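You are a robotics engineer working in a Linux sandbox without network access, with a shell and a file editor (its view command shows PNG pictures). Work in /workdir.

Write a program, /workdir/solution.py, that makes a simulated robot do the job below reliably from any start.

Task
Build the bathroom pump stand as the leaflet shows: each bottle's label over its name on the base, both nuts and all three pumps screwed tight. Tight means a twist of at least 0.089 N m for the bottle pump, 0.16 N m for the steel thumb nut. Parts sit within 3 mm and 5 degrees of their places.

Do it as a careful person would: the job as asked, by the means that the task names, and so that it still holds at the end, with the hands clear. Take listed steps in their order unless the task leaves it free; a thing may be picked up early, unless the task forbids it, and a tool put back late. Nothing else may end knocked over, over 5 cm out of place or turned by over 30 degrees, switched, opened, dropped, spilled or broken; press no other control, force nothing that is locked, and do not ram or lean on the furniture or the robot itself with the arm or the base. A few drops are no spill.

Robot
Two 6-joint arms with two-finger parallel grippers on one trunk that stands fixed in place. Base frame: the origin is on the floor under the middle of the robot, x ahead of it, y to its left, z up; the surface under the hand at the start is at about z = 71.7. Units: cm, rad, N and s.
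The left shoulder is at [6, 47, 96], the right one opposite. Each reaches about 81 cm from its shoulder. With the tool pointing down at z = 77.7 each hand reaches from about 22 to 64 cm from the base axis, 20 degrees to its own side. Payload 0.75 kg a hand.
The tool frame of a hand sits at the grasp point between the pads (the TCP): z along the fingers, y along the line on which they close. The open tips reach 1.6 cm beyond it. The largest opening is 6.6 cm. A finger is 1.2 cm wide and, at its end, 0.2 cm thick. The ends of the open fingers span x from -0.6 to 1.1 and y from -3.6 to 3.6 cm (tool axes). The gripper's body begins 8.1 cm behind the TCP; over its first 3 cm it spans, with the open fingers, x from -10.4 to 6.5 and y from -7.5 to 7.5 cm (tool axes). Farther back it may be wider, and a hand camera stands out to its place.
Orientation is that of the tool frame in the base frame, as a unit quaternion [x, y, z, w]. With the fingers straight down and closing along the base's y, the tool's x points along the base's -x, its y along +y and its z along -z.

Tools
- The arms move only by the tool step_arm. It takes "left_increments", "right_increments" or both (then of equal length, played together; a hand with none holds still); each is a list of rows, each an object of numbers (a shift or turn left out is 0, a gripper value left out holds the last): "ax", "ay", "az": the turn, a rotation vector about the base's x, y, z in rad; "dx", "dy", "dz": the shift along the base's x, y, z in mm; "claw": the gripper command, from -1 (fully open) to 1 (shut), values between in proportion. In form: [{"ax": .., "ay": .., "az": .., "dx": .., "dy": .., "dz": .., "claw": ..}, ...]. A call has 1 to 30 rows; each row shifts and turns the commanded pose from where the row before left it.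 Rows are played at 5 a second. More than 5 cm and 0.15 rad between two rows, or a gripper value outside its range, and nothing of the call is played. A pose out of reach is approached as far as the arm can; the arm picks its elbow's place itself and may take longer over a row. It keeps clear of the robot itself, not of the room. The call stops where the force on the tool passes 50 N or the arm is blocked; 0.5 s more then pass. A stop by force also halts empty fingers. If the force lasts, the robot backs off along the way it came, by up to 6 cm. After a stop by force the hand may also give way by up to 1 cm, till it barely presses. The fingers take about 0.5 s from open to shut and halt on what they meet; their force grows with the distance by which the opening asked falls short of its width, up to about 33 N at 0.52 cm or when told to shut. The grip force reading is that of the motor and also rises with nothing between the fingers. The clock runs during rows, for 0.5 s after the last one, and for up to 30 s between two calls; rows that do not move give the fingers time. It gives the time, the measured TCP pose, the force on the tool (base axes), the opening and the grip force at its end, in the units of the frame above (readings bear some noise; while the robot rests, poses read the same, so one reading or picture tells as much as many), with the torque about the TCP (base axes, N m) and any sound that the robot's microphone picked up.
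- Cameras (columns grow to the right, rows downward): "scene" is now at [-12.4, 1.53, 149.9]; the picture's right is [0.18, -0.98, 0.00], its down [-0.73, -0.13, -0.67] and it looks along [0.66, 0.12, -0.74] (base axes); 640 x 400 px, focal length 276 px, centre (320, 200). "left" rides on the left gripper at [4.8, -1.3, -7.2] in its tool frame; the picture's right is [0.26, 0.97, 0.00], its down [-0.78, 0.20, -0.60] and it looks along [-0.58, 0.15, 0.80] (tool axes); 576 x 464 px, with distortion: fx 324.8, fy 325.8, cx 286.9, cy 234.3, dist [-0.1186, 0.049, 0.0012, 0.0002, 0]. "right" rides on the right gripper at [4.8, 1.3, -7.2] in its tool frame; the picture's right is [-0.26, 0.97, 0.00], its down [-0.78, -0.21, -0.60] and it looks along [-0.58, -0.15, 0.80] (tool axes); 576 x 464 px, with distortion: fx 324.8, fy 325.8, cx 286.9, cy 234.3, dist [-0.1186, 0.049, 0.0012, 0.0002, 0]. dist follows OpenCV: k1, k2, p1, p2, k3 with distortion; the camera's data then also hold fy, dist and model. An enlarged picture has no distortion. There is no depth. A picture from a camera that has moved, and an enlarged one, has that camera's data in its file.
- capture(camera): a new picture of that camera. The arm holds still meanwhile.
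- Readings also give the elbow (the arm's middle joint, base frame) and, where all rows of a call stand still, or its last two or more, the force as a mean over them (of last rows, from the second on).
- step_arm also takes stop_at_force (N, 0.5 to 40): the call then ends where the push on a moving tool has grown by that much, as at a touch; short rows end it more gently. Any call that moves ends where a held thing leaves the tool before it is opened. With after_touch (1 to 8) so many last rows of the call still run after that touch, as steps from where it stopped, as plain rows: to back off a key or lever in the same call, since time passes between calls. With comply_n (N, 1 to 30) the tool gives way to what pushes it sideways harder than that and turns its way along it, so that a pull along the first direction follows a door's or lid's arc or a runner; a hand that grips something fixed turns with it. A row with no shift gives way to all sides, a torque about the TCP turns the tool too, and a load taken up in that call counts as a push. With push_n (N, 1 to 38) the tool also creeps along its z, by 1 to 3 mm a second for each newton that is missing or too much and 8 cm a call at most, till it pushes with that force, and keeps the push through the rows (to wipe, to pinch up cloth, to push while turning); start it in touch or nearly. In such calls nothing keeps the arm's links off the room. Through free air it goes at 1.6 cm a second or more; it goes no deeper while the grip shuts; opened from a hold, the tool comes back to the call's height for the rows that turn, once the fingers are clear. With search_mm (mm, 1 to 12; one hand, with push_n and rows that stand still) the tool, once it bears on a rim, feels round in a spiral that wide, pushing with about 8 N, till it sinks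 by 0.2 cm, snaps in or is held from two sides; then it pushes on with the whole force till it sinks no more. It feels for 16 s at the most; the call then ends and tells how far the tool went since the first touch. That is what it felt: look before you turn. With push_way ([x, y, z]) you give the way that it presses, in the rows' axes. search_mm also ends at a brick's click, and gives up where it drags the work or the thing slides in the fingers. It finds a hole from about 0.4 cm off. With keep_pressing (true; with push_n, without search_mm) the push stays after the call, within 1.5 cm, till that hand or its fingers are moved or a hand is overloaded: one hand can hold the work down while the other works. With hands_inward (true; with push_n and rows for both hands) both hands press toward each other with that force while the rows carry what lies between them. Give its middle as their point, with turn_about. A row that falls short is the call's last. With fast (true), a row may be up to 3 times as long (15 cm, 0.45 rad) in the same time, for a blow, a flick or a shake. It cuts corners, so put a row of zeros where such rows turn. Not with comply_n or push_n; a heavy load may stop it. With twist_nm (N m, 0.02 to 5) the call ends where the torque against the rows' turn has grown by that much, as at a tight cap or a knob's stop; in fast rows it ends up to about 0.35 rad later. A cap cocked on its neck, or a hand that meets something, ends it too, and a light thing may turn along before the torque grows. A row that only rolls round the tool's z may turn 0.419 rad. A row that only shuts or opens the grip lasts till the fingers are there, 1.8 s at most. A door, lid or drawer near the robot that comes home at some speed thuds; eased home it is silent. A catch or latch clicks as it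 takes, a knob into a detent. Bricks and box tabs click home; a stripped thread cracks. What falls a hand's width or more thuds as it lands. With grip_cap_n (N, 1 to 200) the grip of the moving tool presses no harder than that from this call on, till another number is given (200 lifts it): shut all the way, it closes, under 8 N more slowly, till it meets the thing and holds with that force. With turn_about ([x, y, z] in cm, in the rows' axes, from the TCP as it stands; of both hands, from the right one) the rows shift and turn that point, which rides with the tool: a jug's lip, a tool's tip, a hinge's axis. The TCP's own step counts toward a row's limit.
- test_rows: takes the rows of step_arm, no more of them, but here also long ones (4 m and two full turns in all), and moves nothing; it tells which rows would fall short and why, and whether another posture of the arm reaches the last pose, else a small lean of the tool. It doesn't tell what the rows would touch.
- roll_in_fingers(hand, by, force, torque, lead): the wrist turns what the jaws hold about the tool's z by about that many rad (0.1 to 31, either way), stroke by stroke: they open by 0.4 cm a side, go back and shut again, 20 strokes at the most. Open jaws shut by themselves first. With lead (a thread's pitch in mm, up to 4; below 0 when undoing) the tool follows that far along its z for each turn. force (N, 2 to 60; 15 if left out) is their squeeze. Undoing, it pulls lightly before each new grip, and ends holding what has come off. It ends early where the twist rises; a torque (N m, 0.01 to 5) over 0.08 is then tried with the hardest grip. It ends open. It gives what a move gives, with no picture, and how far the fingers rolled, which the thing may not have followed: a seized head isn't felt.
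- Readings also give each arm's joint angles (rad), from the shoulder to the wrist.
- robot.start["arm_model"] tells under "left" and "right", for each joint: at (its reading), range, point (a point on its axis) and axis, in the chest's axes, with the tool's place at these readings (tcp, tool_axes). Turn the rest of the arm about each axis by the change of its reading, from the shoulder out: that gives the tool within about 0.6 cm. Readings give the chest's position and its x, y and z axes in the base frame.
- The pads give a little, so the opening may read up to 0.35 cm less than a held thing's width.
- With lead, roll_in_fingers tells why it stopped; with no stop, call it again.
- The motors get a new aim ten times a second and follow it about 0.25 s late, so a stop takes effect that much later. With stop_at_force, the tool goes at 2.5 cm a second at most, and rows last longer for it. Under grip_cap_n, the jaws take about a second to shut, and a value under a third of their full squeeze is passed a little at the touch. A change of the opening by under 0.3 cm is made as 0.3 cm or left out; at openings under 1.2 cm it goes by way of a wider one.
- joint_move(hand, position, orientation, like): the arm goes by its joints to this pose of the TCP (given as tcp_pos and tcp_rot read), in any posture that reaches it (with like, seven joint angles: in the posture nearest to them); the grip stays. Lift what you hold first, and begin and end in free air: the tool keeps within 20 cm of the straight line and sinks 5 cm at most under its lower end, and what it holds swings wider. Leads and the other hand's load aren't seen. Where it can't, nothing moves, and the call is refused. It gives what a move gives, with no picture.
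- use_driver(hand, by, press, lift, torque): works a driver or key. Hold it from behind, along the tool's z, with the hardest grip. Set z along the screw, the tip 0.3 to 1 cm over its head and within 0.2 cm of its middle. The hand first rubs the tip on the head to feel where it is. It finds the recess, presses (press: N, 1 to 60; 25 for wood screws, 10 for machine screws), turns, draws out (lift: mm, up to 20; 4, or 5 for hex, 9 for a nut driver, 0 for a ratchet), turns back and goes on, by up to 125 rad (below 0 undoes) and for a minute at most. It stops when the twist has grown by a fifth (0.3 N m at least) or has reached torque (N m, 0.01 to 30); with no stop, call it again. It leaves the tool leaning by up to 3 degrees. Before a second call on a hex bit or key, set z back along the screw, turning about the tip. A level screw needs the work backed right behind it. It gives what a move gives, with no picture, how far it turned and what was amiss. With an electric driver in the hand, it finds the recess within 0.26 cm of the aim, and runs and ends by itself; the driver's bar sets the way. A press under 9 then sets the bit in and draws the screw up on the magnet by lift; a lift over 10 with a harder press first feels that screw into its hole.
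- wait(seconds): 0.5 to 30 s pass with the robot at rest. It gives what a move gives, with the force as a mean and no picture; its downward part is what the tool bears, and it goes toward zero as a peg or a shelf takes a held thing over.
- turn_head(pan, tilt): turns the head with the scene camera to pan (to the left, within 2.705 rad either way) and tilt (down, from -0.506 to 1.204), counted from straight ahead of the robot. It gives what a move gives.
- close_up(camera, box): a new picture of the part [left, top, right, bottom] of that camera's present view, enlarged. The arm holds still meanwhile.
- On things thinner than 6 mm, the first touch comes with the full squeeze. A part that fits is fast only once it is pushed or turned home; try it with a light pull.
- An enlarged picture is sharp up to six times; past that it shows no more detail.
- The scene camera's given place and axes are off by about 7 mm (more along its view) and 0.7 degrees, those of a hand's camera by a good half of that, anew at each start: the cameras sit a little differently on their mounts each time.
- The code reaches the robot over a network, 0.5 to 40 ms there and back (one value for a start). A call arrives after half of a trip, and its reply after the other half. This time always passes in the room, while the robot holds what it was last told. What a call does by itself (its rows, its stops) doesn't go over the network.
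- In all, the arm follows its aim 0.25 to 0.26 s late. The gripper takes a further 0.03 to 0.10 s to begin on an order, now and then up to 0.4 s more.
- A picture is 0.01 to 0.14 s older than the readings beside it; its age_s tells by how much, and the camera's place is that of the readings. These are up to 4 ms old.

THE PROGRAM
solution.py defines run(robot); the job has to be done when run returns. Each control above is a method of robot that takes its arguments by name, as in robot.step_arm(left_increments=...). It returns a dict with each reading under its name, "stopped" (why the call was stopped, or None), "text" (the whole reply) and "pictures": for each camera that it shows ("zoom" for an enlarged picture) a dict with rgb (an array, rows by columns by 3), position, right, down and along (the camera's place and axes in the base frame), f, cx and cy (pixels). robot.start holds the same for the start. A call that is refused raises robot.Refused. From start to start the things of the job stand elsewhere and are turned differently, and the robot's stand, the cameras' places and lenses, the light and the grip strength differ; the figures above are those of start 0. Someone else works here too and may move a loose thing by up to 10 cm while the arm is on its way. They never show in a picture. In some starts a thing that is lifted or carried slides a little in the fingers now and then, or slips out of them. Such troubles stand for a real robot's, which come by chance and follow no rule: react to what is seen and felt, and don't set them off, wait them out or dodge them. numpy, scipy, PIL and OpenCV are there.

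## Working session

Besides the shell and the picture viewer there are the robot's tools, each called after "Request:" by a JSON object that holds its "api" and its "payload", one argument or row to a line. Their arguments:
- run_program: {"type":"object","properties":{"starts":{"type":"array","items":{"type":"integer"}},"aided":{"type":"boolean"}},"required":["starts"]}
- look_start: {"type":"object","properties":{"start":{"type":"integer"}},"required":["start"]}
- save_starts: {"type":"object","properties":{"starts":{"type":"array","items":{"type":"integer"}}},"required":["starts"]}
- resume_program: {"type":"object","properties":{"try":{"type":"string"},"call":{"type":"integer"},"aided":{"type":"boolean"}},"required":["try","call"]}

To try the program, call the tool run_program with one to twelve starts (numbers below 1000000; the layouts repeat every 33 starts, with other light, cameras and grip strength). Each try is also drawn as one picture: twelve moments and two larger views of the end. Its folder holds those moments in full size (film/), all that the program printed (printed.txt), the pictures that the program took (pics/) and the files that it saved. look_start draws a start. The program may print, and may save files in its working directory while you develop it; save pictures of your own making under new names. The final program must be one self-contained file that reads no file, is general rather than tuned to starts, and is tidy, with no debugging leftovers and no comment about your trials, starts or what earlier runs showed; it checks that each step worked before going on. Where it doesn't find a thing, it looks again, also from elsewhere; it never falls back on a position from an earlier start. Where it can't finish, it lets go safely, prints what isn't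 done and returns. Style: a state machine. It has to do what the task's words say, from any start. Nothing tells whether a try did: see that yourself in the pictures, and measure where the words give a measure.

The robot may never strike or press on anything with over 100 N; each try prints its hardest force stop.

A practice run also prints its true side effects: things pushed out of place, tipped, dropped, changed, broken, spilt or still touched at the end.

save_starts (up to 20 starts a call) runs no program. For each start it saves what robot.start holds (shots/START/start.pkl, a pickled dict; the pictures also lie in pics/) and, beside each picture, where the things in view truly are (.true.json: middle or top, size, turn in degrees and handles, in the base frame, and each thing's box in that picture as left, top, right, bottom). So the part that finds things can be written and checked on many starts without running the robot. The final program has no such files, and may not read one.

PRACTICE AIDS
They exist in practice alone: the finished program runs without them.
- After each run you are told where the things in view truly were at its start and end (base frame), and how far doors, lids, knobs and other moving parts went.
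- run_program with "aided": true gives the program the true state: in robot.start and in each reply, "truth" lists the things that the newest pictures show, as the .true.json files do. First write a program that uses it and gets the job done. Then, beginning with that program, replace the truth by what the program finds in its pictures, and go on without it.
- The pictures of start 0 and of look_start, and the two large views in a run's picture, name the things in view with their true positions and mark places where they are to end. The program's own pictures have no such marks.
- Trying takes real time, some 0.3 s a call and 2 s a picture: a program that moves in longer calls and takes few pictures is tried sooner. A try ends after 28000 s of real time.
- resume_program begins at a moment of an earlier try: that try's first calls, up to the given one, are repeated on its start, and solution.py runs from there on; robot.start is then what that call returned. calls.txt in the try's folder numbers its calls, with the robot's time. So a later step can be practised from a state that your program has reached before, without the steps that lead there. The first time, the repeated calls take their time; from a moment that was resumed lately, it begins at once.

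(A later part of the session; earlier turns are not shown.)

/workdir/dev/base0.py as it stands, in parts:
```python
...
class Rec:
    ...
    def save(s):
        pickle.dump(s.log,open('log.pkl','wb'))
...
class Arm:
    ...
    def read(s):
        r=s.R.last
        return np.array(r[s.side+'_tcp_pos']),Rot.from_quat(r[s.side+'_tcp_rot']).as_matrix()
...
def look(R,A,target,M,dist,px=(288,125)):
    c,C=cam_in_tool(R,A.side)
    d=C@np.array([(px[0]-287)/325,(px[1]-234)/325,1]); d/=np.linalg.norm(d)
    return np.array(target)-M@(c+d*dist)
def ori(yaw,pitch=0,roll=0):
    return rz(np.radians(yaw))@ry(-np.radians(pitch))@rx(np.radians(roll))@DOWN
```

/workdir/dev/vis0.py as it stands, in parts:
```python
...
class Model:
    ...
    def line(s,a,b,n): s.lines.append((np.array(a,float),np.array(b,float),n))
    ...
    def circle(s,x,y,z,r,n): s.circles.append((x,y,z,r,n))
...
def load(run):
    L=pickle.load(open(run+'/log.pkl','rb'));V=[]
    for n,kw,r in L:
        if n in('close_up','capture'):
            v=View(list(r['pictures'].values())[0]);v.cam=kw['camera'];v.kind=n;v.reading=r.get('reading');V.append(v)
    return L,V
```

View /workdir/v/a.png

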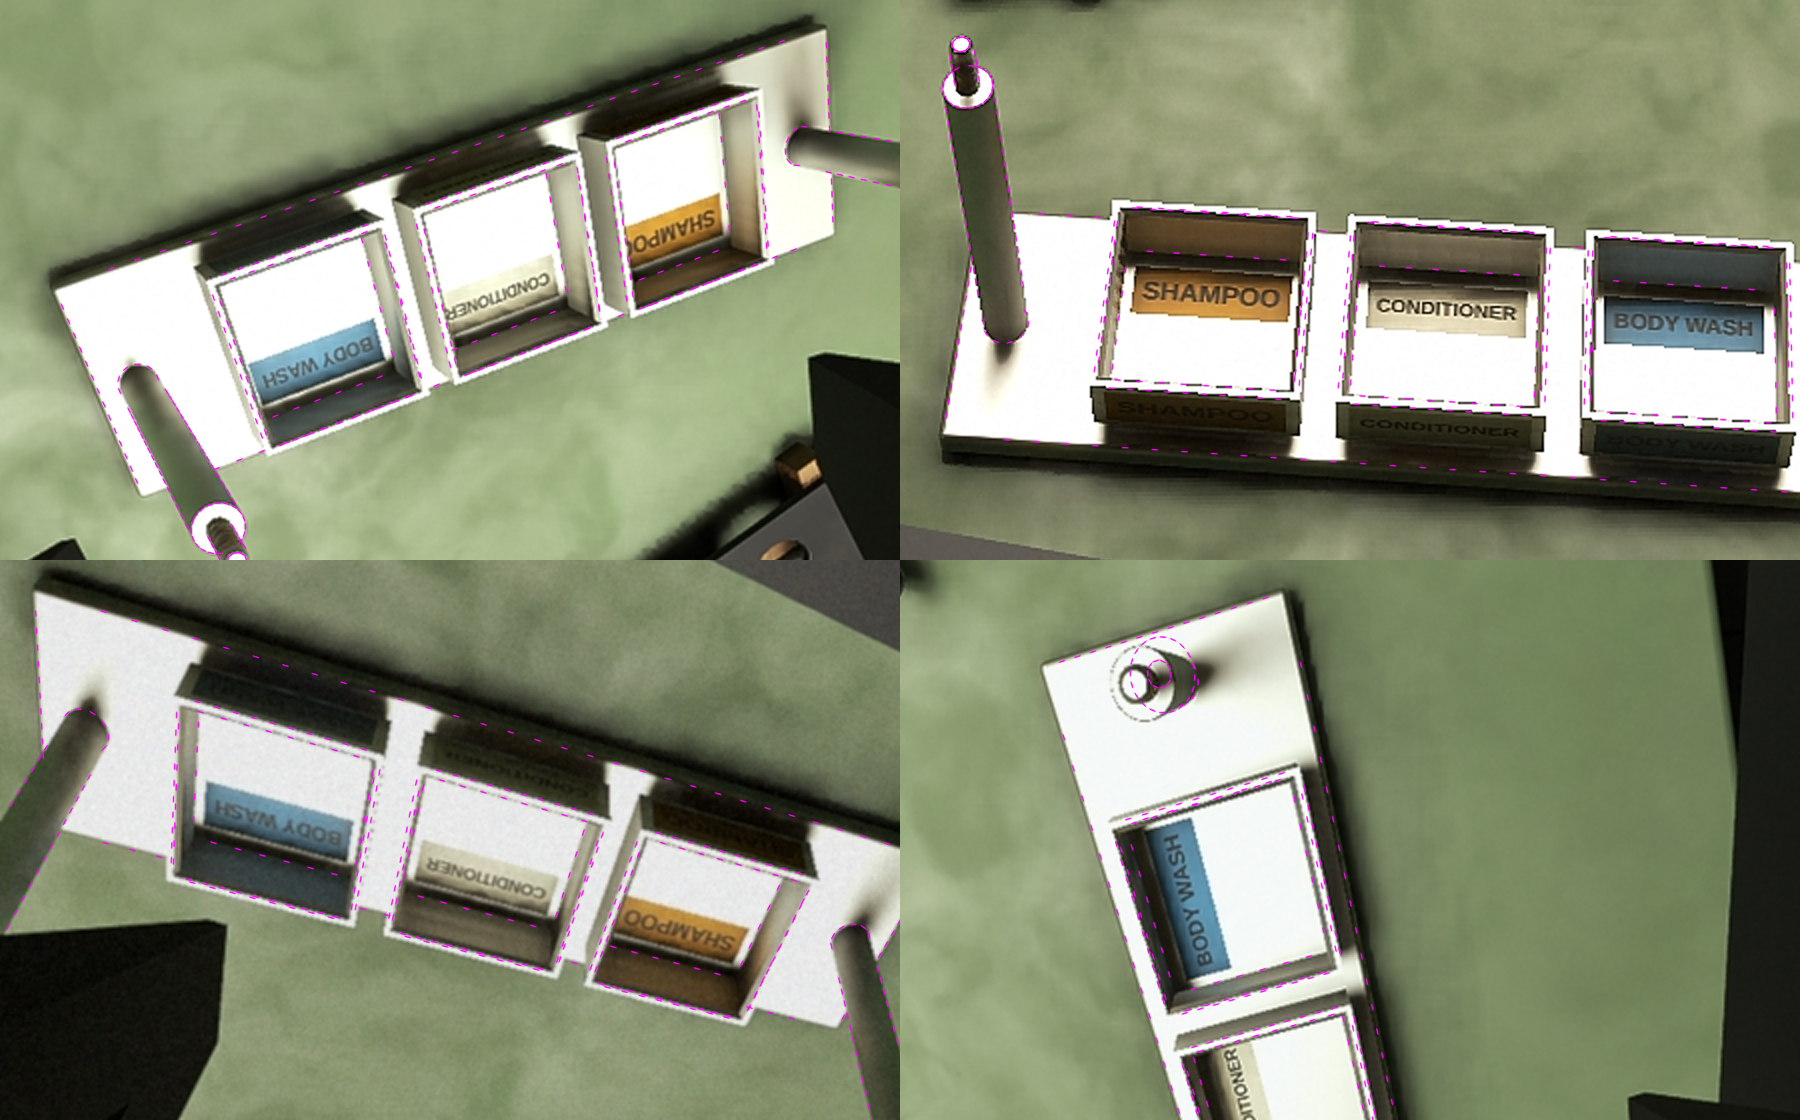

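```bash
cd /workdir; cat > dev/kin0.py <<'EOF'
LO=np.array([-3.05,-1.81,.04,-3.05,-1.83,-3.05]);HI=np.array([3.05,1.22,3.10,3.05,2.19,3.05])
def H(R=np.eye(3),p=(0,0,0)):
    M=np.eye(4);M[:3,:3]=R;M[:3,3]=p;return M
def Rz(a): c,s=np.cos(a),np.sin(a);return np.array([[c,-s,0],[s,c,0],[0,0,1]])
def Ry(a): c,s=np.cos(a),np.sin(a);return np.array([[c,0,s],[0,1,0],[-s,0,c]])
def fk(side,q,chest=np.array([-.02,-.01,96.02])):
    s=-1 if side=='left' else 1
    A=Rz(s*q[0]);B=A@Ry(q[1]);C=B@Ry(q[2]);R=C@Rz(s*q[3])@Ry(q[4])@Rz(s*q[5])
    return H(R,chest+[6,-47*s,0]+B@[5.955,0,30]+C@[0,0,30]+R[:,2]*19.976)
def ik(side,M,chest=np.array([-.02,-.01,96.02])):
    s=-1 if side=='left' else 1
    w=M[:3,3]-M[:3,2]*19.976-chest-[6,-47*s,0];h=np.arctan2(w[1],w[0]);r=np.hypot(w[0],w[1]);d=np.hypot(r,w[2]);a=np.hypot(5.955,30);a0=np.arctan2(5.955,30)
    c=(d*d-a*a-900)/(60*a)
    if abs(c)>1: return []
    e=np.arccos(c);q1=np.arctan2(r,w[2])-np.arctan2(30*np.sin(e),a+30*c)-a0;q2=e+a0
    W=(Rz(h)@Ry(q1+q2)).T@M[:3,:3];out=[]
    for g in(1,-1):
        q4=g*np.arccos(np.clip(W[2,2],-1,1));q3=np.arctan2(g*W[1,2],g*W[0,2]);q5=np.arctan2(g*W[2,1],-g*W[2,0])
        q=np.array([s*h,q1,q2,s*q3,q4,s*q5])
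        if np.all(q>LO+.03) and np.all(q<HI-.03): out.append(q)
    return out
def qread(r,side): return np.array(r[side+'_joint angles'])[[0,1,3,4,5,6]]
def tread(r,side): return H(Rot.from_quat(r[side+'_tcp_rot']).as_matrix(),r[side+'_tcp_pos'])
class JArm:
    def __init__(s,R,side):
        s.R=R;s.side=side;s.chest=np.array(R.start['chest position']);s.anchor()
    def anchor(s):
        s.cmd=tread(s.R.last,s.side);q=qread(s.R.last,s.side);c=ik(s.side,s.cmd,s.chest);s.qc=min(c,key=lambda a:abs(a-q).sum()) if c else q
    def q(s): return qread(s.R.last,s.side)
    def row(s,q):
        M=fk(s.side,q,s.chest);d=(M[:3,3]-s.cmd[:3,3])*10;w=Rot.from_matrix(M[:3,:3]@s.cmd[:3,:3].T).as_rotvec();s.cmd=M;s.qc=q
        return dict(zip(('dx','dy','dz','ax','ay','az'),map(float,np.r_[d,w])))
    def goq(s,q,step=4.,turn=.13,**kw):
        q0=s.qc;n=1
        while True:
            Ms=[fk(s.side,q0+(q-q0)*k/n,s.chest) for k in range(n+1)]
            if all(np.linalg.norm(a[:3,3]-b[:3,3])<step and Rot.from_matrix(a[:3,:3].T@b[:3,:3]).magnitude()<turn for a,b in zip(Ms,Ms[1:])): break
            n+=1
        rows=[s.row(q0+(q-q0)*k/n) for k in range(1,n+1)]
        for i in range(0,n,30):
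            r=s.R.step_arm(**{s.side+'_increments':rows[i:i+30]},**kw)
            if r['stopped'] or 'out of reach' in r['text']:
                print('STOP',r['stopped'],[l for l in r['text'].split('\n') if 'reach' in l]);s.anchor();r['bad']=1;break
        r['qc']=s.qc.copy();r['side']=s.side
        return r
EOF
cat > dev/e4.py <<'EOF'
def run(robot):
    R=Rec(robot); rng=np.random.default_rng(1)
    b=[t for t in robot.start['truth'] if t['name']=='pump stand base'][0];B=np.array(b['centre'])-[0,0,2]
    arms={s:JArm(R,s) for s in('left','right')}
    try:
        home=np.array([-.3,-.5,2.0,0,1.6,0])
        for A in arms.values(): A.goq(home)
        R.close_up(camera='scene',box=[0,0,640,400])
        pc=R.log[-1][2]['pictures']['zoom'];d=B-pc['position'];u=np.array([d@pc['right'],d@pc['down']])/(d@pc['along'])*pc['f']+[pc['cx'],pc['cy']]
        R.close_up(camera='scene',box=[u[0]-64,u[1]-40,u[0]+64,u[1]+40])
        for side,A in arms.items():
            n=0
            while n<22:
                M=ori(rng.uniform(-180,180),rng.uniform(-55,40),rng.uniform(-35,35));p=look(R,A,B,M,rng.uniform(36,46),(288,130))
                c=[q for q in ik(side,H(M,p),A.chest) if q[4]>.35 and abs(q[3])<1.7]
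                if not c or p[2]<B[2]+22 or p[0]<15 or p[0]>48: continue
                if min(fk(side,A.qc+(c[0]-A.qc)*t,A.chest)[2,3] for t in np.linspace(0,1,10))<B[2]+19: continue
                n+=1;A.goq(c[0])
                R.close_up(camera=side,box=[288-161,0,288+161,260])
                for k in range(2):
                    A.goq(A.qc+rng.normal(0,1,6)*[.015,.02,.015,.03,.02,.03])
            A.goq(np.array([A.qc[0],-.2,1.6,0,1.6,0]));A.goq(home)
    finally:
        R.save()
EOF
cat dev/base0.py dev/kin0.py dev/e4.py > solution.py
```

```text
(no output)
```

Request:
{"api": "run_program", "payload": {
  "starts": [0,9,13],
  "aided": true
}}

```text
start 0: the program ran to its end; ended at 299 s after 192 calls; force stops 0; side effects: none; picture: runs/006_start0/film.png
truly, at the start (base frame, cm): pump stand base middle [29.8, 7.2, 78.6], turned -84.0 degrees; square shampoo bottle middle [28.3, 34.5, 78.4], turned -80.0 degrees; square conditioner bottle middle [38.4, 39.9, 78.4], turned 166.0 degrees; square body wash bottle middle [48.0, 53.6, 78.4], turned 44.0 degrees; collar plate middle [45.9, 11.8, 73.5], turned -69.0 degrees; bottle pump middle [57.9, -25.5, 74.0], turned -126.0 degrees; bottle pump middle [56.2, -11.7, 73.1], turned -173.0 degrees; bottle pump middle [35.0, -13.7, 73.1], turned 141.0 degrees; steel thumb nut middle [47.4, -40.6, 72.4], turned 93.0 degrees; steel thumb nut middle [30.1, -32.4, 72.4], turned -94.0 degrees; wooden pump holder middle [50.1, -17.8, 77.1], turned -82.0 degrees; wooden plate rest middle [45.9, 11.8, 72.5], turned -69.0 degrees; pump stand leaflet middle [68.9, 18.4, 84.9], turned -85.0 degrees
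truly, at the end (base frame, cm): pump stand base middle [29.8, 7.2, 78.6], turned -84.0 degrees; square shampoo bottle middle [28.3, 34.5, 78.4], turned -80.0 degrees; square conditioner bottle middle [38.4, 39.9, 78.4], turned 166.0 degrees; square body wash bottle middle [48.0, 53.6, 78.4], turned 44.0 degrees; collar plate middle [45.9, 11.8, 73.5], turned -69.0 degrees; bottle pump middle [57.9, -25.5, 74.0], turned -126.0 degrees; bottle pump middle [56.2, -11.7, 73.1], turned -173.0 degrees; bottle pump middle [35.0, -13.7, 73.1], turned 141.0 degrees; steel thumb nut middle [47.4, -40.6, 72.4], turned 93.0 degrees; steel thumb nut middle [30.1, -32.4, 72.4], turned -94.0 degrees
STOP None ['right hand out of reach, approached as far as the arm can: row 21 (row 21: the arm is stretched; short by 0.9 cm and 0.087 rad)']

start 9: the program ran to its end; ended at 293 s after 196 calls; force stops 0; side effects: none; picture: runs/006_start9/film.png
truly, at the start (base frame, cm): pump stand base middle [38.3, 6.6, 78.2], turned -79.0 degrees; square shampoo bottle middle [57.2, 27.2, 78.0], turned -91.0 degrees; square conditioner bottle middle [36.4, 29.1, 78.0], turned 21.0 degrees; square body wash bottle middle [50.9, 55.5, 78.0], turned 169.0 degrees; collar plate middle [57.9, 4.6, 73.2], turned -92.0 degrees; bottle pump middle [58.2, -32.1, 72.8], turned 28.0 degrees; bottle pump middle [42.6, -19.5, 72.8], turned 39.0 degrees; bottle pump middle [47.4, -28.6, 72.8], turned -86.0 degrees; steel thumb nut middle [27.1, -33.7, 72.0], turned 63.0 degrees; steel thumb nut middle [30.4, -11.4, 72.0], turned 60.0 degrees; wooden pump holder middle [52.2, -28.0, 76.7], turned -95.0 degrees; wooden plate rest middle [57.9, 4.6, 72.1], turned -92.0 degrees
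truly, at the end (base frame, cm): pump stand base middle [38.3, 6.6, 78.2], turned -79.0 degrees; square shampoo bottle middle [57.2, 27.2, 78.0], turned -91.0 degrees; square conditioner bottle middle [36.4, 29.1, 78.0], turned 21.0 degrees; square body wash bottle middle [50.9, 55.5, 78.0], turned 169.0 degrees; collar plate middle [57.9, 4.6, 73.2], turned -92.0 degrees; bottle pump middle [58.2, -32.1, 72.8], turned 28.0 degrees; bottle pump middle [42.6, -19.5, 72.8], turned 39.0 degrees; bottle pump middle [47.4, -28.6, 72.8], turned -86.0 degrees; steel thumb nut middle [27.1, -33.7, 72.0], turned 63.0 degrees; steel thumb nut middle [30.4, -11.4, 72.0], turned 60.0 degrees
STOP None ['left hand out of reach, approached as far as the arm can: row 16 (row 16: the arm is stretched; short by 0.9 cm and 0.087 rad)']

start 13: the program ran to its end; ended at 256 s after 187 calls; force stops 0; side effects: none; picture: runs/006_start13/film.png
truly, at the start (base frame, cm): pump stand base middle [32.4, 4.0, 79.3], turned -92.0 degrees; square shampoo bottle middle [45.7, 33.0, 79.1], turned -156.0 degrees; square conditioner bottle middle [30.7, 37.5, 79.1], turned -158.0 degrees; square body wash bottle middle [32.7, 29.9, 79.1], turned 113.0 degrees; collar plate middle [44.3, 4.0, 74.2], turned -80.0 degrees; bottle pump middle [50.2, -17.5, 74.7], turned 10.0 degrees; bottle pump middle [39.9, -18.3, 73.9], turned -94.0 degrees; bottle pump middle [42.5, -33.0, 74.7], turned 168.0 degrees; steel thumb nut middle [22.6, 1.4, 73.1], turned 151.0 degrees; steel thumb nut middle [30.8, -14.8, 73.1], turned 55.0 degrees; wooden pump holder middle [45.6, -21.7, 77.8], turned -80.0 degrees; wooden plate rest middle [44.3, 4.0, 73.2], turned -80.0 degrees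; pump stand leaflet middle [65.3, 2.0, 85.7], turned -74.0 degrees
truly, at the end (base frame, cm): pump stand base middle [32.4, 4.0, 79.3], turned -92.0 degrees; square shampoo bottle middle [45.7, 33.0, 79.1], turned -156.0 degrees; square conditioner bottle middle [30.7, 37.5, 79.1], turned -158.0 degrees; square body wash bottle middle [32.7, 29.9, 79.1], turned 113.0 degrees; collar plate middle [44.3, 4.0, 74.2], turned -80.0 degrees; bottle pump middle [50.2, -17.5, 74.7], turned 10.0 degrees; bottle pump middle [39.9, -18.3, 73.9], turned -94.0 degrees; bottle pump middle [42.5, -33.0, 74.7], turned 168.0 degrees; steel thumb nut middle [22.6, 1.4, 73.1], turned 151.0 degrees; steel thumb nut middle [30.8, -14.8, 73.1], turned 55.0 degrees
STOP None ['right hand out of reach, approached as far as the arm can: row 18 (row 18: the arm is stretched; short by 0.3 cm and 0.052 rad)']
```

```bash
cd /workdir; cat > dev/a_fric.py <<'EOF'
import pickle,numpy as np,sys,cv2
from scipy.spatial.transform import Rotation as Rot
np.set_printoptions(precision=4,suppress=True,linewidth=200)
exec(open('dev/kin0.py').read())
def grav(side,q):
    # horizontal levers
    a1=q[1]+.196;a2=q[1]+q[2];R=fk(side,q)[:3,:3];s=-1 if side=='left' else 1
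    t=Rz(s*q[0]).T@R
    return np.array([np.sin(a1),np.sin(a2),t[0,2]])
img=np.full((1000,1500,3),255,np.uint8)
for ri,run in enumerate(sys.argv[1:]):
  L=pickle.load(open(run+'/log.pkl','rb'))
  for si,side in enumerate(('left','right')):
    prev=None;E=[];D=[];Q=[];fe=[];DQ=[];bad=False
    for n,kw,r in L:
        if r.get('side')==side:
            q=qread(r,side);fe.append(fk(side,q,np.array(r['chest position']))[:3,3]-r[side+'_tcp_pos'])
            bad|=bool(r.get('bad'))
            if prev is not None and not bad: E.append(q-r['qc']);D.append(r['qc']-prev[0]);DQ.append(q-prev[1]);Q.append(q)
            prev=(r['qc'],q)
    E,D,Q,DQ=map(np.array,(E,D,Q,DQ))
    print(run,side,len(E),'fk err',np.abs(fe).max(0))
    if len(E)<25: continue
    G=np.array([grav(side,q) for q in Q])
    for j in range(6):
        mv=np.abs(DQ[:,j])>.004;A=np.c_[np.ones(len(E)),np.sign(DQ[:,j]),G][mv];big=np.abs(D[mv,j])>.1
        x=np.linalg.lstsq(A,E[mv,j],rcond=None)[0];res=E[mv,j]-A@x
        print('  j',j,x,'rms',res.std().round(4),'big:',(E[mv,j]*A[:,1])[big].mean().round(4),'small:',(E[mv,j]*A[:,1])[~big].mean().round(4))
        for d,e in zip(D[:,j],E[:,j]):
            cv2.circle(img,(int(j%3*500+250+np.sign(d)*np.log1p(abs(d)/.01)*40),int(j//3*500+250-e*6000)),2,[(255,0,0),(0,0,255),(0,160,0),(0,0,0),(255,0,255),(0,200,200)][ri*2+si],-1)
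for j in range(6): cv2.line(img,(j%3*500,j//3*500+250),(j%3*500+490,j//3*500+250),(128,128,128));cv2.line(img,(j%3*500+250,j//3*500+190),(j%3*500+250,j//3*500+310),(128,128,128))
cv2.imwrite('v/a.png',img)
EOF
python3 dev/a_fric.py runs/006_start0 runs/006_start9 runs/006_start13
```

```text
runs/006_start0 left 68 fk err [0.077  0.0633 0.0992]
  j 0 [-0.1201 -0.0075  0.0243  0.1133  0.0398] rms 0.0054 big: -0.0094 small: -0.0065
  j 1 [ 0.4302 -0.0094  0.0589 -0.4359  0.0434] rms 0.0095 big: -0.0011 small: -0.0037
  j 2 [-0.369  -0.0155 -0.0957  0.3761 -0.0812] rms 0.0149 big: -0.0055 small: -0.0014
  j 3 [ 0.4113 -0.0049 -0.0707 -0.3921 -0.1004] rms 0.0102 big: -0.0139 small: -0.0018
  j 4 [ 0.2075 -0.0012  0.0479 -0.2033  0.0624] rms 0.0142 big: -0.0017 small: -0.0045
  j 5 [-0.8786  0.0001  0.0457  0.8735  0.0639] rms 0.0156 big: 0.0037 small: -0.0003
runs/006_start0 right 33 fk err [0.0841 0.0707 0.0796]
  j 0 [-0.0799 -0.0045  0.0304  0.0592  0.0394] rms 0.0047 big: -0.0003 small: -0.0037
  j 1 [ 0.4464 -0.01    0.0331 -0.4471  0.0273] rms 0.0141 big: -0.014 small: -0.0222
  j 2 [-0.9793  0.0032 -0.0583  1.0036 -0.0752] rms 0.0215 big: 0.0221 small: 0.0051
  j 3 [ 0.0125 -0.0113 -0.0618  0.0286 -0.0822] rms 0.017 big: -0.0116 small: -0.005
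  j 4 [ 0.4719 -0.0045  0.0072 -0.4528  0.0488] rms 0.0218 big: 0.0019 small: -0.0157
  j 5 [-0.4342 -0.0021  0.0103  0.4493 -0.0258] rms 0.0163 big: 0.0126 small: -0.013
runs/006_start9 left 3 fk err [0.0573 0.0789 0.0919]
runs/006_start9 right 68 fk err [0.0679 0.0657 0.0915]
  j 0 [-0.0449 -0.0046  0.0247  0.0229  0.0424] rms 0.0049 big: -0.0054 small: -0.0039
  j 1 [-0.1547 -0.0129  0.0343  0.1674 -0.0138] rms 0.0141 big: -0.0086 small: -0.0095
  j 2 [ 0.1903 -0.0086 -0.0236 -0.2094  0.0031] rms 0.0239 big: -0.004 small: 0.0068
  j 3 [ 0.3256 -0.0048 -0.0747 -0.2694 -0.1051] rms 0.0192 big: -0.0205 small: -0.0002
  j 4 [-0.315  -0.0005  0.0267  0.3273  0.0342] rms 0.0229 big: -0.0028 small: 0.0014
  j 5 [-0.4957  0.0026  0.0376  0.4593  0.0801] rms 0.0209 big: 0.0052 small: -0.0024
runs/006_start13 left 68 fk err [0.0664 0.0754 0.0885]
  j 0 [ 0.08   -0.0055  0.0234 -0.0988  0.0402] rms 0.0074 big: -0.0055 small: -0.0039
  j 1 [ 0.354  -0.0083  0.0776 -0.3698  0.0311] rms 0.0184 big: 0.0016 small: 0.0034
  j 2 [-0.9794 -0.0121 -0.1293  1.0173 -0.0787] rms 0.0311 big: 0.0001 small: 0.0143
  j 3 [-0.1439 -0.0038 -0.0249  0.1654 -0.0954] rms 0.0218 big: -0.0099 small: -0.0019
  j 4 [ 0.4265 -0.0012  0.0964 -0.4454  0.1022] rms 0.0226 big: 0.0016 small: 0.0038
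  j 5 [ 0.4532 -0.0035  0.0224 -0.4668  0.0075] rms 0.0218 big: -0.0067 small: -0.0044
runs/006_start13 right 48 fk err [0.0716 0.0628 0.1162]
  j 0 [-0.1051 -0.0068  0.0347  0.0824  0.0461] rms 0.0048 big: -0.0045 small: -0.0076
  j 1 [ 0.271  -0.0196  0.0286 -0.2651 -0.0035] rms 0.0151 big: -0.0181 small: -0.0115
  j 2 [-0.7696 -0.0049 -0.0014  0.7501  0.0187] rms 0.0246 big: 0.0032 small: -0.0007
  j 3 [ 0.1245 -0.0055 -0.0781 -0.0738 -0.0803] rms 0.0149 big: -0.012 small: -0.0013
  j 4 [ 0.5406 -0.0073 -0.0166 -0.5145  0.0092] rms 0.0248 big: 0.0105 small: -0.0097
  j 5 [-0.2186 -0.0027  0.0394  0.208  -0.0174] rms 0.0158 big: 0.0048 small: -0.0071
```

View /workdir/v/a.png

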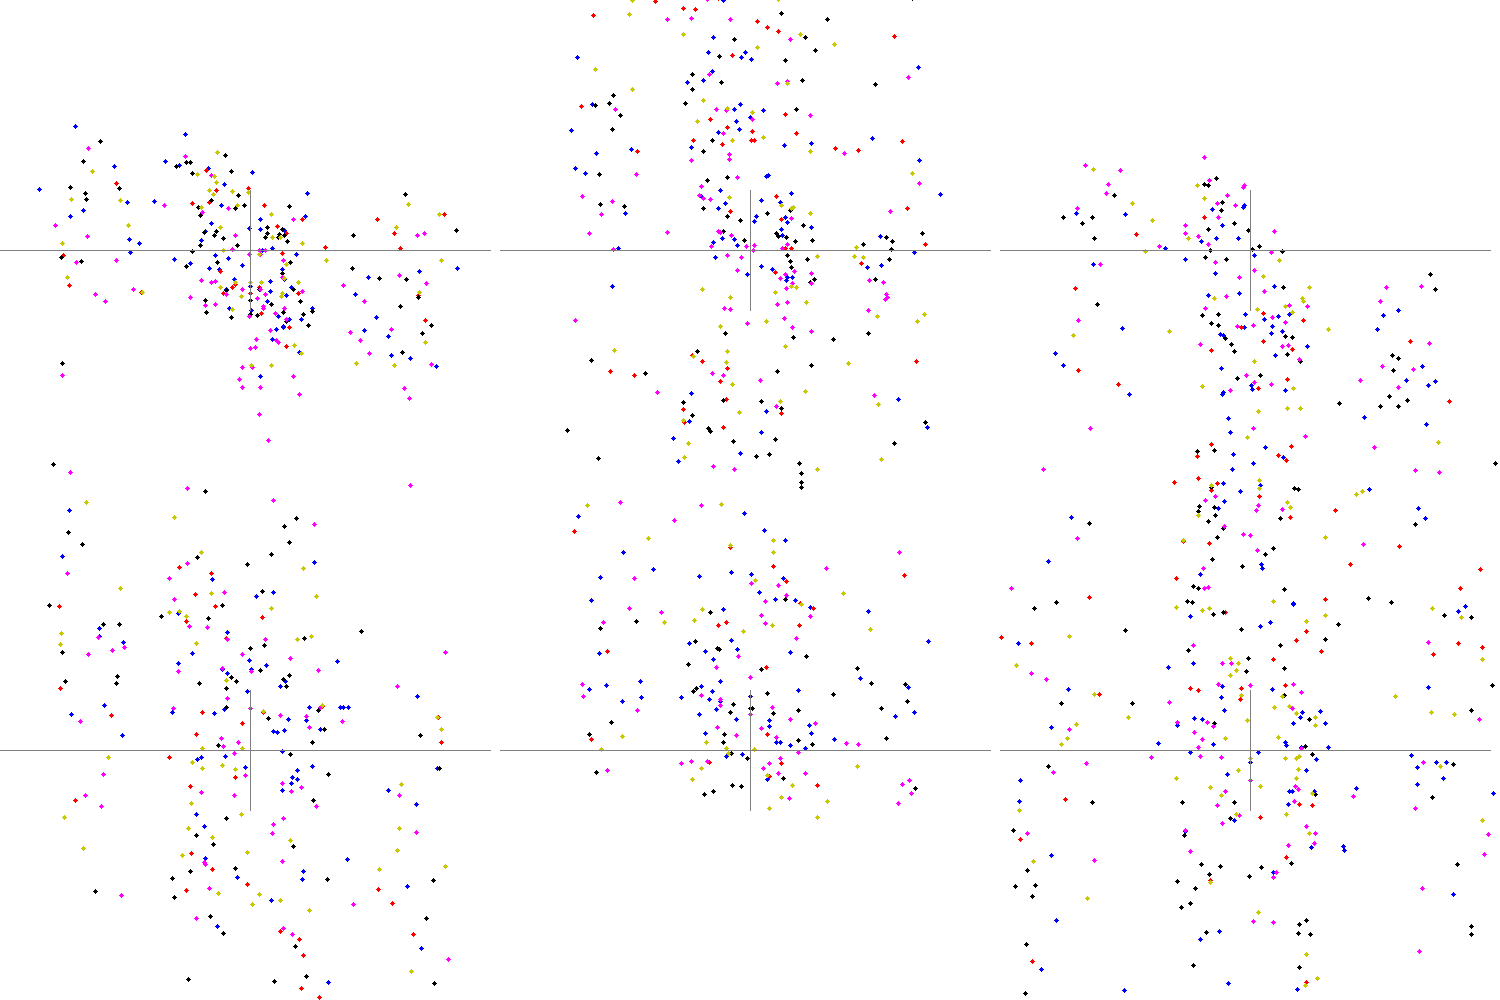

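```bash
cd /workdir; cat > dev/a_fric2.py <<'EOF'
import pickle,numpy as np,sys,cv2
from scipy.spatial.transform import Rotation as Rot
np.set_printoptions(precision=2,suppress=True,linewidth=220,floatmode='fixed',sign=' ')
exec(open('dev/kin0.py').read())
L=pickle.load(open(sys.argv[1]+'/log.pkl','rb'));side=sys.argv[2];k=0;prev=None
for n,kw,r in L:
    if r.get('side')==side:
        C=fk(side,r['qc'],np.array(r['chest position']));M=tread(r,side);q=qread(r,side)
        if prev is not None: print(M[:3,3]-C[:3,3],np.degrees(Rot.from_matrix(M[:3,:3]@C[:3,:3].T).as_rotvec()),'tool',np.degrees(Rot.from_matrix(C[:3,:3].T@M[:3,:3]).as_rotvec()),'q',q[[2,4]],'dqc',np.clip((r['qc']-prev[0])*100,-9.99,9.99),'dq',np.clip((q-prev[1])*100,-9.99,9.99))
        prev=(r['qc'],q)
        k+=1
        if k>30: break
EOF
python3 dev/a_fric2.py runs/006_start0 left
```

```text
[ 0.03 -0.06 -0.09] [ 0.29  0.83 -0.47] tool [ 0.51  0.30  0.80] q [ 0.69  2.13] dqc [ 9.99  9.99 -9.99 -9.99  9.99  9.57] dq [ 9.99  9.99 -9.99 -9.99  9.99  8.10]
[ 0.31 -0.00 -0.03] [ 0.37  0.59  0.13] tool [ 0.44  0.53  0.19] q [ 0.68  2.12] dqc [ 0.55  0.59  0.04  1.64 -1.47 -0.49] dq [ 0.00  0.90 -0.50  1.40 -1.00  0.00]
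[-0.05 -0.14  0.32] [-0.66  0.48  0.06] tool [ 0.67 -0.45 -0.06] q [ 0.68  2.10] dqc [-0.72  1.20  0.06 -0.88 -1.56 -0.77] dq [ 0.00  0.30  0.00 -0.70 -2.10  0.00]
[ 0.12 -0.34 -0.16] [ 2.45  0.38 -0.47] tool [-0.55 -2.45  0.28] q [ 1.46  1.41] dqc [-9.99 -9.99  9.99  9.99 -9.99  9.99] dq [-9.99 -9.99  9.99  9.99 -9.99  9.99]
[ 0.10 -0.31 -0.09] [ 2.12  0.42 -0.39] tool [-0.50 -2.12  0.29] q [ 1.46  1.41] dqc [-4.07 -3.78 -0.26 -1.27  0.43  0.65] dq [-4.20 -4.20  0.20 -0.90  0.20  0.40]
[ 0.51 -0.01 -0.31] [ 2.52  0.09  0.40] tool [ 0.18 -2.53 -0.32] q [ 1.46  1.42] dqc [ 3.18 -2.22 -0.57  6.13  1.29  1.99] dq [ 2.20 -2.20 -0.20  5.20  0.50  2.30]
[ 0.05 -0.15  0.35] [ 0.79  0.02  0.40] tool [-0.69 -0.38 -0.41] q [ 1.97  1.26] dqc [-4.77 -9.99  9.99  9.99 -9.99 -9.99] dq [-4.30 -9.99  9.99  9.99 -9.99 -9.99]
[-0.04 -0.22  0.27] [ 0.20 -0.33  0.18] tool [-0.10 -0.42  0.01] q [ 1.98  1.24] dqc [-1.84 -1.37 -0.11 -2.83 -0.20  0.29] dq [-1.90 -2.10  1.00 -2.10 -1.40 -0.80]
[ 0.14 -0.08  0.30] [ 0.80 -0.31  0.57] tool [-0.62 -0.74 -0.36] q [ 1.98  1.25] dqc [ 0.05 -1.01  0.89  2.67  0.64 -2.45] dq [ 0.00 -0.70  0.20  1.60  1.20 -1.60]
[-0.33 -0.24 -0.08] [ 1.40  2.45 -0.34] tool [ 1.53 -2.35 -0.47] q [ 1.10  1.71] dqc [-9.99  9.99 -9.99 -9.99  9.99 -9.99] dq [-9.99  9.99 -9.99 -9.99  9.99 -9.99]
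[ 0.00 -0.17 -0.36] [ 1.59  2.29 -0.71] tool [ 1.77 -2.26 -0.14] q [ 1.10  1.68] dqc [ 0.30 -0.93  0.35  2.28 -3.30  0.76] dq [ 0.00  0.20 -0.50  1.70 -3.20  0.00]
[ 0.34  0.28 -0.94] [ 2.13  2.70 -0.16] tool [ 2.27 -2.42 -0.92] q [ 1.09  1.68] dqc [ 1.84 -0.60 -1.22  2.26  0.51  2.69] dq [ 0.70  0.00 -0.20  2.10  0.20  2.30]
[ 0.28 -0.26 -0.37] [-0.43  1.68 -0.68] tool [ 1.79 -0.40  0.29] q [ 1.27  1.83] dqc [-9.99 -0.12  9.99  7.82  9.99  9.99] dq [-9.99 -1.60  9.99  9.80  9.99  9.99]
[ 0.18  0.22 -0.12] [-0.28  1.75  0.38] tool [ 1.54 -0.63 -0.71] q [ 1.28  1.84] dqc [ 1.33  1.36 -0.96 -0.00  0.89  1.41] dq [ 0.10 -0.20  0.40  0.00  1.10  2.00]
[ 0.08  0.23  0.09] [-0.25  1.79  0.97] tool [ 1.36 -0.94 -1.21] q [ 1.28  1.86] dqc [ 1.31  0.51 -0.14 -0.78  2.11 -6.75] dq [ 1.30  0.00  0.00 -0.30  2.10 -5.50]
[ 0.43 -0.16 -0.72] [-0.07  2.00  0.01] tool [ 1.72  0.99 -0.29] q [ 1.04  2.00] dqc [ 9.99 -1.55 -9.99 -4.92  9.99  9.99] dq [ 9.99  0.20 -9.99 -4.60  9.99  9.99]
[ 0.50 -0.11 -0.66] [ 0.33  1.81  0.37] tool [ 1.36  1.07 -0.74] q [ 1.03  2.00] dqc [ 2.63 -0.22 -1.03  0.43 -0.38  2.56] dq [ 2.60  0.00 -1.70 -0.10  0.10  3.30]
[ 0.52  0.04 -0.78] [ 0.71  1.89  0.37] tool [ 1.17  1.41 -0.92] q [ 1.02  1.98] dqc [ 0.05  0.03 -1.07  1.41 -2.07  2.00] dq [ 0.20  0.00 -0.50  0.80 -2.10  1.90]
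[-0.17 -0.11 -0.00] [ 0.72 -0.08  0.07] tool [-0.56 -0.23 -0.41] q [ 0.99  1.94] dqc [-9.99  9.99 -4.04  9.99 -2.03  9.99] dq [-9.99  9.99 -2.80  9.99 -3.40  9.99]
[ 0.20  0.05 -0.47] [ 1.23  0.55  1.25] tool [-0.26 -0.16 -1.81] q [ 0.99  1.94] dqc [ 0.77 -0.84 -0.34  1.28  0.56 -3.48] dq [ 0.00  0.20  0.00  1.40 -0.20 -2.30]
[ 0.27  0.11 -1.01] [ 0.99  1.40  0.65] tool [-0.39  0.89 -1.55] q [ 0.98  1.94] dqc [ 1.25 -1.18 -1.58 -2.70 -0.78  4.88] dq [ 0.90  0.00 -1.10 -2.30 -0.40  3.30]
[-0.27 -0.28  0.03] [ 1.62  0.50 -0.95] tool [ 0.15 -1.94 -0.02] q [ 0.94  1.75] dqc [-7.30  3.68  0.30 -2.04 -9.99  9.99] dq [-5.50  3.50 -4.30 -3.70 -9.99  9.99]
[ 0.18  0.33 -0.34] [ 2.17  0.76 -0.21] tool [ 0.44 -2.06 -0.94] q [ 0.93  1.76] dqc [ 1.35 -0.47 -0.94  0.69  1.40  1.99] dq [ 0.20  0.10 -0.90  0.00  1.60  2.10]
[ 0.04  0.17 -0.13] [ 2.15  0.98 -0.13] tool [ 0.22 -2.07 -1.12] q [ 0.92  1.77] dqc [ 2.96  0.42 -0.89 -0.38 -0.14  0.33] dq [ 3.20  0.40 -1.20  0.00  0.30  1.00]
[ 0.30 -0.03  0.29] [-0.39  1.39  0.57] tool [ 1.23 -0.14 -0.94] q [ 1.95  1.24] dqc [ 9.99 -9.99  9.99 -9.99 -9.99 -9.99] dq [ 9.99 -9.99  9.99 -9.99 -9.99 -9.99]
[ 0.18  0.28 -0.14] [ 0.45  1.08  0.70] tool [ 0.68  0.53 -1.05] q [ 1.96  1.25] dqc [ 0.74  0.32 -1.40  8.61  1.76 -3.42] dq [ 1.00 -0.20  0.40  7.30  0.90 -2.60]
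[-0.44  0.16 -0.28] [ 0.49  1.59 -0.97] tool [ 1.65  0.94  0.31] q [ 1.94  1.24] dqc [-1.17  0.17 -2.33  0.51 -0.92  3.68] dq [ 0.00 -0.10 -1.80  1.20 -0.20  2.10]
[-0.28  0.01 -0.04] [-0.08  0.66 -0.25] tool [ 0.49  0.50  0.13] q [ 1.19  1.82] dqc [-9.99  9.99 -9.99  9.99  9.99  9.99] dq [-9.99  9.99 -9.99  9.99  9.99  9.99]
[ 0.26  0.09  0.33] [-0.88  0.25  0.70] tool [ 0.95 -0.60 -0.27] q [ 1.19  1.85] dqc [ 1.66  0.34  0.82 -3.20  3.66  6.06] dq [ 0.40  0.10 -0.40 -2.30  3.30  6.20]
[-0.38 -0.16  0.10] [-0.14  0.60 -0.09] tool [ 0.46  0.42  0.04] q [ 1.19  1.83] dqc [-1.60  0.75 -1.01 -0.07 -2.53  5.60] dq [ 0.00  0.70  0.00 -0.70 -2.20  6.00]
```

```bash
cd /workdir; cat > dev/a_fric3.py <<'EOF'
import pickle,numpy as np,sys,cv2
from scipy.spatial.transform import Rotation as Rot
from scipy.optimize import least_squares
np.set_printoptions(precision=4,suppress=True,linewidth=220)
exec(open('dev/kin0.py').read())
def heights(side,q):
    M=fk(side,q);return np.r_[np.cos(q[1]+.196),np.cos(q[1]+q[2]),M[2,:3]]
def levers(side,q):
    h=heights(side,q);return np.array([(heights(side,q+1e-5*e)-h)/1e-5 for e in np.eye(6)])
def ikn(side,M,q,ch):
    for it in range(3):
        F=fk(side,q,ch);d=lambda A:np.r_[A[:3,3]-F[:3,3],Rot.from_matrix(A[:3,:3]@F[:3,:3].T).as_rotvec()]
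        J=np.array([d(fk(side,q+1e-5*e,ch))/1e-5 for e in np.eye(6)]).T;q=q+np.linalg.solve(J,d(M))
    return q
if __name__=='__main__':
 for run in sys.argv[1:]:
  L=pickle.load(open(run+'/log.pkl','rb'));ch=np.array(L[0][2]['chest position'])
  for side in ('left','right'):
    prev=None;S=[];bad=False
    for n,kw,r in L:
        if r.get('side')==side:
            q=qread(r,side);bad|=bool(r.get('bad'))
            if prev is not None and not bad: S.append((q,r['qc'],q-prev[1],r['qc']-prev[0]))
            prev=(r['qc'],q)
    if len(S)<25: continue
    Q,QC,DQ,DC=map(np.array,zip(*S));G=np.array([levers(side,q) for q in Q]);mv=np.abs(DQ)>.003
    F=[fk(side,q,ch) for q in QC];Ji=[]
    for q,f in zip(QC,F):
        d=lambda A:np.r_[A[:3,3]-f[:3,3],Rot.from_matrix(f[:3,:3].T@A[:3,:3]).as_rotvec()]
        Ji.append(np.linalg.inv(np.array([d(fk(side,q+1e-5*e,ch))/1e-5 for e in np.eye(6)]).T))
    Ji=np.array(Ji)
    def res(x):
        E=Q-QC-Ji@x[:6];m=np.r_[x[6],1,x[7:10]];pred=-(G@m)*x[10:16]-np.sign(DQ)*x[16:22]
        return np.where(mv,E-pred,0)
    x0=np.r_[np.zeros(6),1.3,-.05,0,.2,np.ones(6)*.01,np.ones(6)*.005]
    f=least_squares(lambda x:np.r_[res(x).ravel(),(x[6:10]-x0[6:10])*.01,x[10:16]*.002],x0,loss='soft_l1',f_scale=.003);x=f.x;r=res(x)
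    M0=tread(L[0][2],side)
    print(run,side,'start cmd',M0[:3,3]+x[:3],'off',x[:3],np.degrees(Rot.from_matrix(M0[:3,:3]@Rot.from_rotvec(x[3:6]).as_matrix()@np.diag([-1,1,-1])).as_rotvec()))
    print('  m',x[6:10],'c',x[10:16],'delta',x[16:22],'rms',np.sqrt((r**2).sum(0)/mv.sum(0)))
    big=np.abs(DC)>.1
    print('  big',[round(float((r*np.sign(DQ))[mv[:,j]&big[:,j],j].mean()),4) for j in range(6)],'small',[round(float((r*np.sign(DQ))[mv[:,j]&~big[:,j],j].mean()),4) for j in range(6)])
EOF
python3 dev/a_fric3.py runs/006_start0 runs/006_start9 runs/006_start13
```

```text
runs/006_start0 left start cmd [ 40.4093  25.711  104.91  ] off [ 0.0493 -0.189   0.82  ] [-0.0522  0.1612 -0.1279]
  m [ 1.1997 -0.0083  0.0048  0.2099] c [-0.      0.0092  0.0107  0.0432  0.0399 -0.3185] delta [0.0058 0.0076 0.0082 0.0031 0.002  0.0058] rms [0.0025 0.0043 0.0056 0.0031 0.0036 0.0041]
  big [-0.0004, -0.0006, -0.0021, -0.0009, -0.0008, -0.0016] small [0.0002, 0.001, 0.0029, 0.0004, 0.0006, 0.0012]
runs/006_start0 right start cmd [ 33.0514 -12.313  101.7308] off [0.1014 0.167  0.9808] [0.0356 0.0516 0.4934]
  m [1.2943 0.058  0.03   0.1849] c [-0.      0.0089  0.0138  0.0387  0.0222 -0.0223] delta [0.0032 0.0102 0.0073 0.0032 0.0009 0.0072] rms [0.0021 0.0051 0.0103 0.0035 0.0049 0.0035]
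  big [0.0004, -0.0011, -0.0009, -0.0008, -0.0003, -0.0011] small [-0.0004, -0.0006, 0.0039, 0.0006, 0.0003, 0.0009]
runs/006_start9 right start cmd [ 31.8061 -15.3494 104.5889] off [0.0361 0.1006 0.7889] [0.0438 0.0434 0.3527]
  m [ 1.4634 -0.004   0.0006  0.158 ] c [-0.      0.0111  0.0084  0.0446  0.0465 -0.8067] delta [0.0033 0.0124 0.008  0.0034 0.0015 0.0053] rms [0.0028 0.0044 0.0076 0.0035 0.005  0.0047]
  big [0.0006, -0.0011, -0.0012, -0.0009, -0.0008, -0.0008] small [-0.0, 0.0009, 0.0014, 0.0002, 0.0002, -0.0002]
runs/006_start13 left start cmd [48.9021 34.887  97.9266] off [ 0.3021 -0.013   0.8866] [-0.2656 -0.0211 -0.1488]
  m [ 1.4148 -0.0053 -0.0085  0.0318] c [ 0.      0.0074  0.0148  0.239   0.2479 -0.2633] delta [0.0033 0.0086 0.0086 0.0032 0.0015 0.007 ] rms [0.002  0.0072 0.0109 0.0033 0.0057 0.0055]
  big [0.0007, -0.0019, -0.0011, -0.0007, -0.0022, -0.0017] small [-0.0005, 0.0027, 0.0041, 0.0004, 0.0015, 0.0016]
runs/006_start13 right start cmd [ 33.8487  -9.8223 102.0464] off [0.0887 0.1577 0.9864] [0.1402 0.0393 0.278 ]
  m [1.4594 0.0028 0.0378 0.0896] c [-0.      0.0102  0.011   0.0669  0.0482 -0.0875] delta [0.005  0.0111 0.0073 0.0043 0.0009 0.0073] rms [0.0021 0.0027 0.0055 0.0028 0.0037 0.0031]
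  big [0.0017, -0.0004, 0.0007, -0.0009, -0.0009, -0.0015] small [-0.0012, 0.0002, 0.0003, 0.0004, 0.0005, 0.0008]
```

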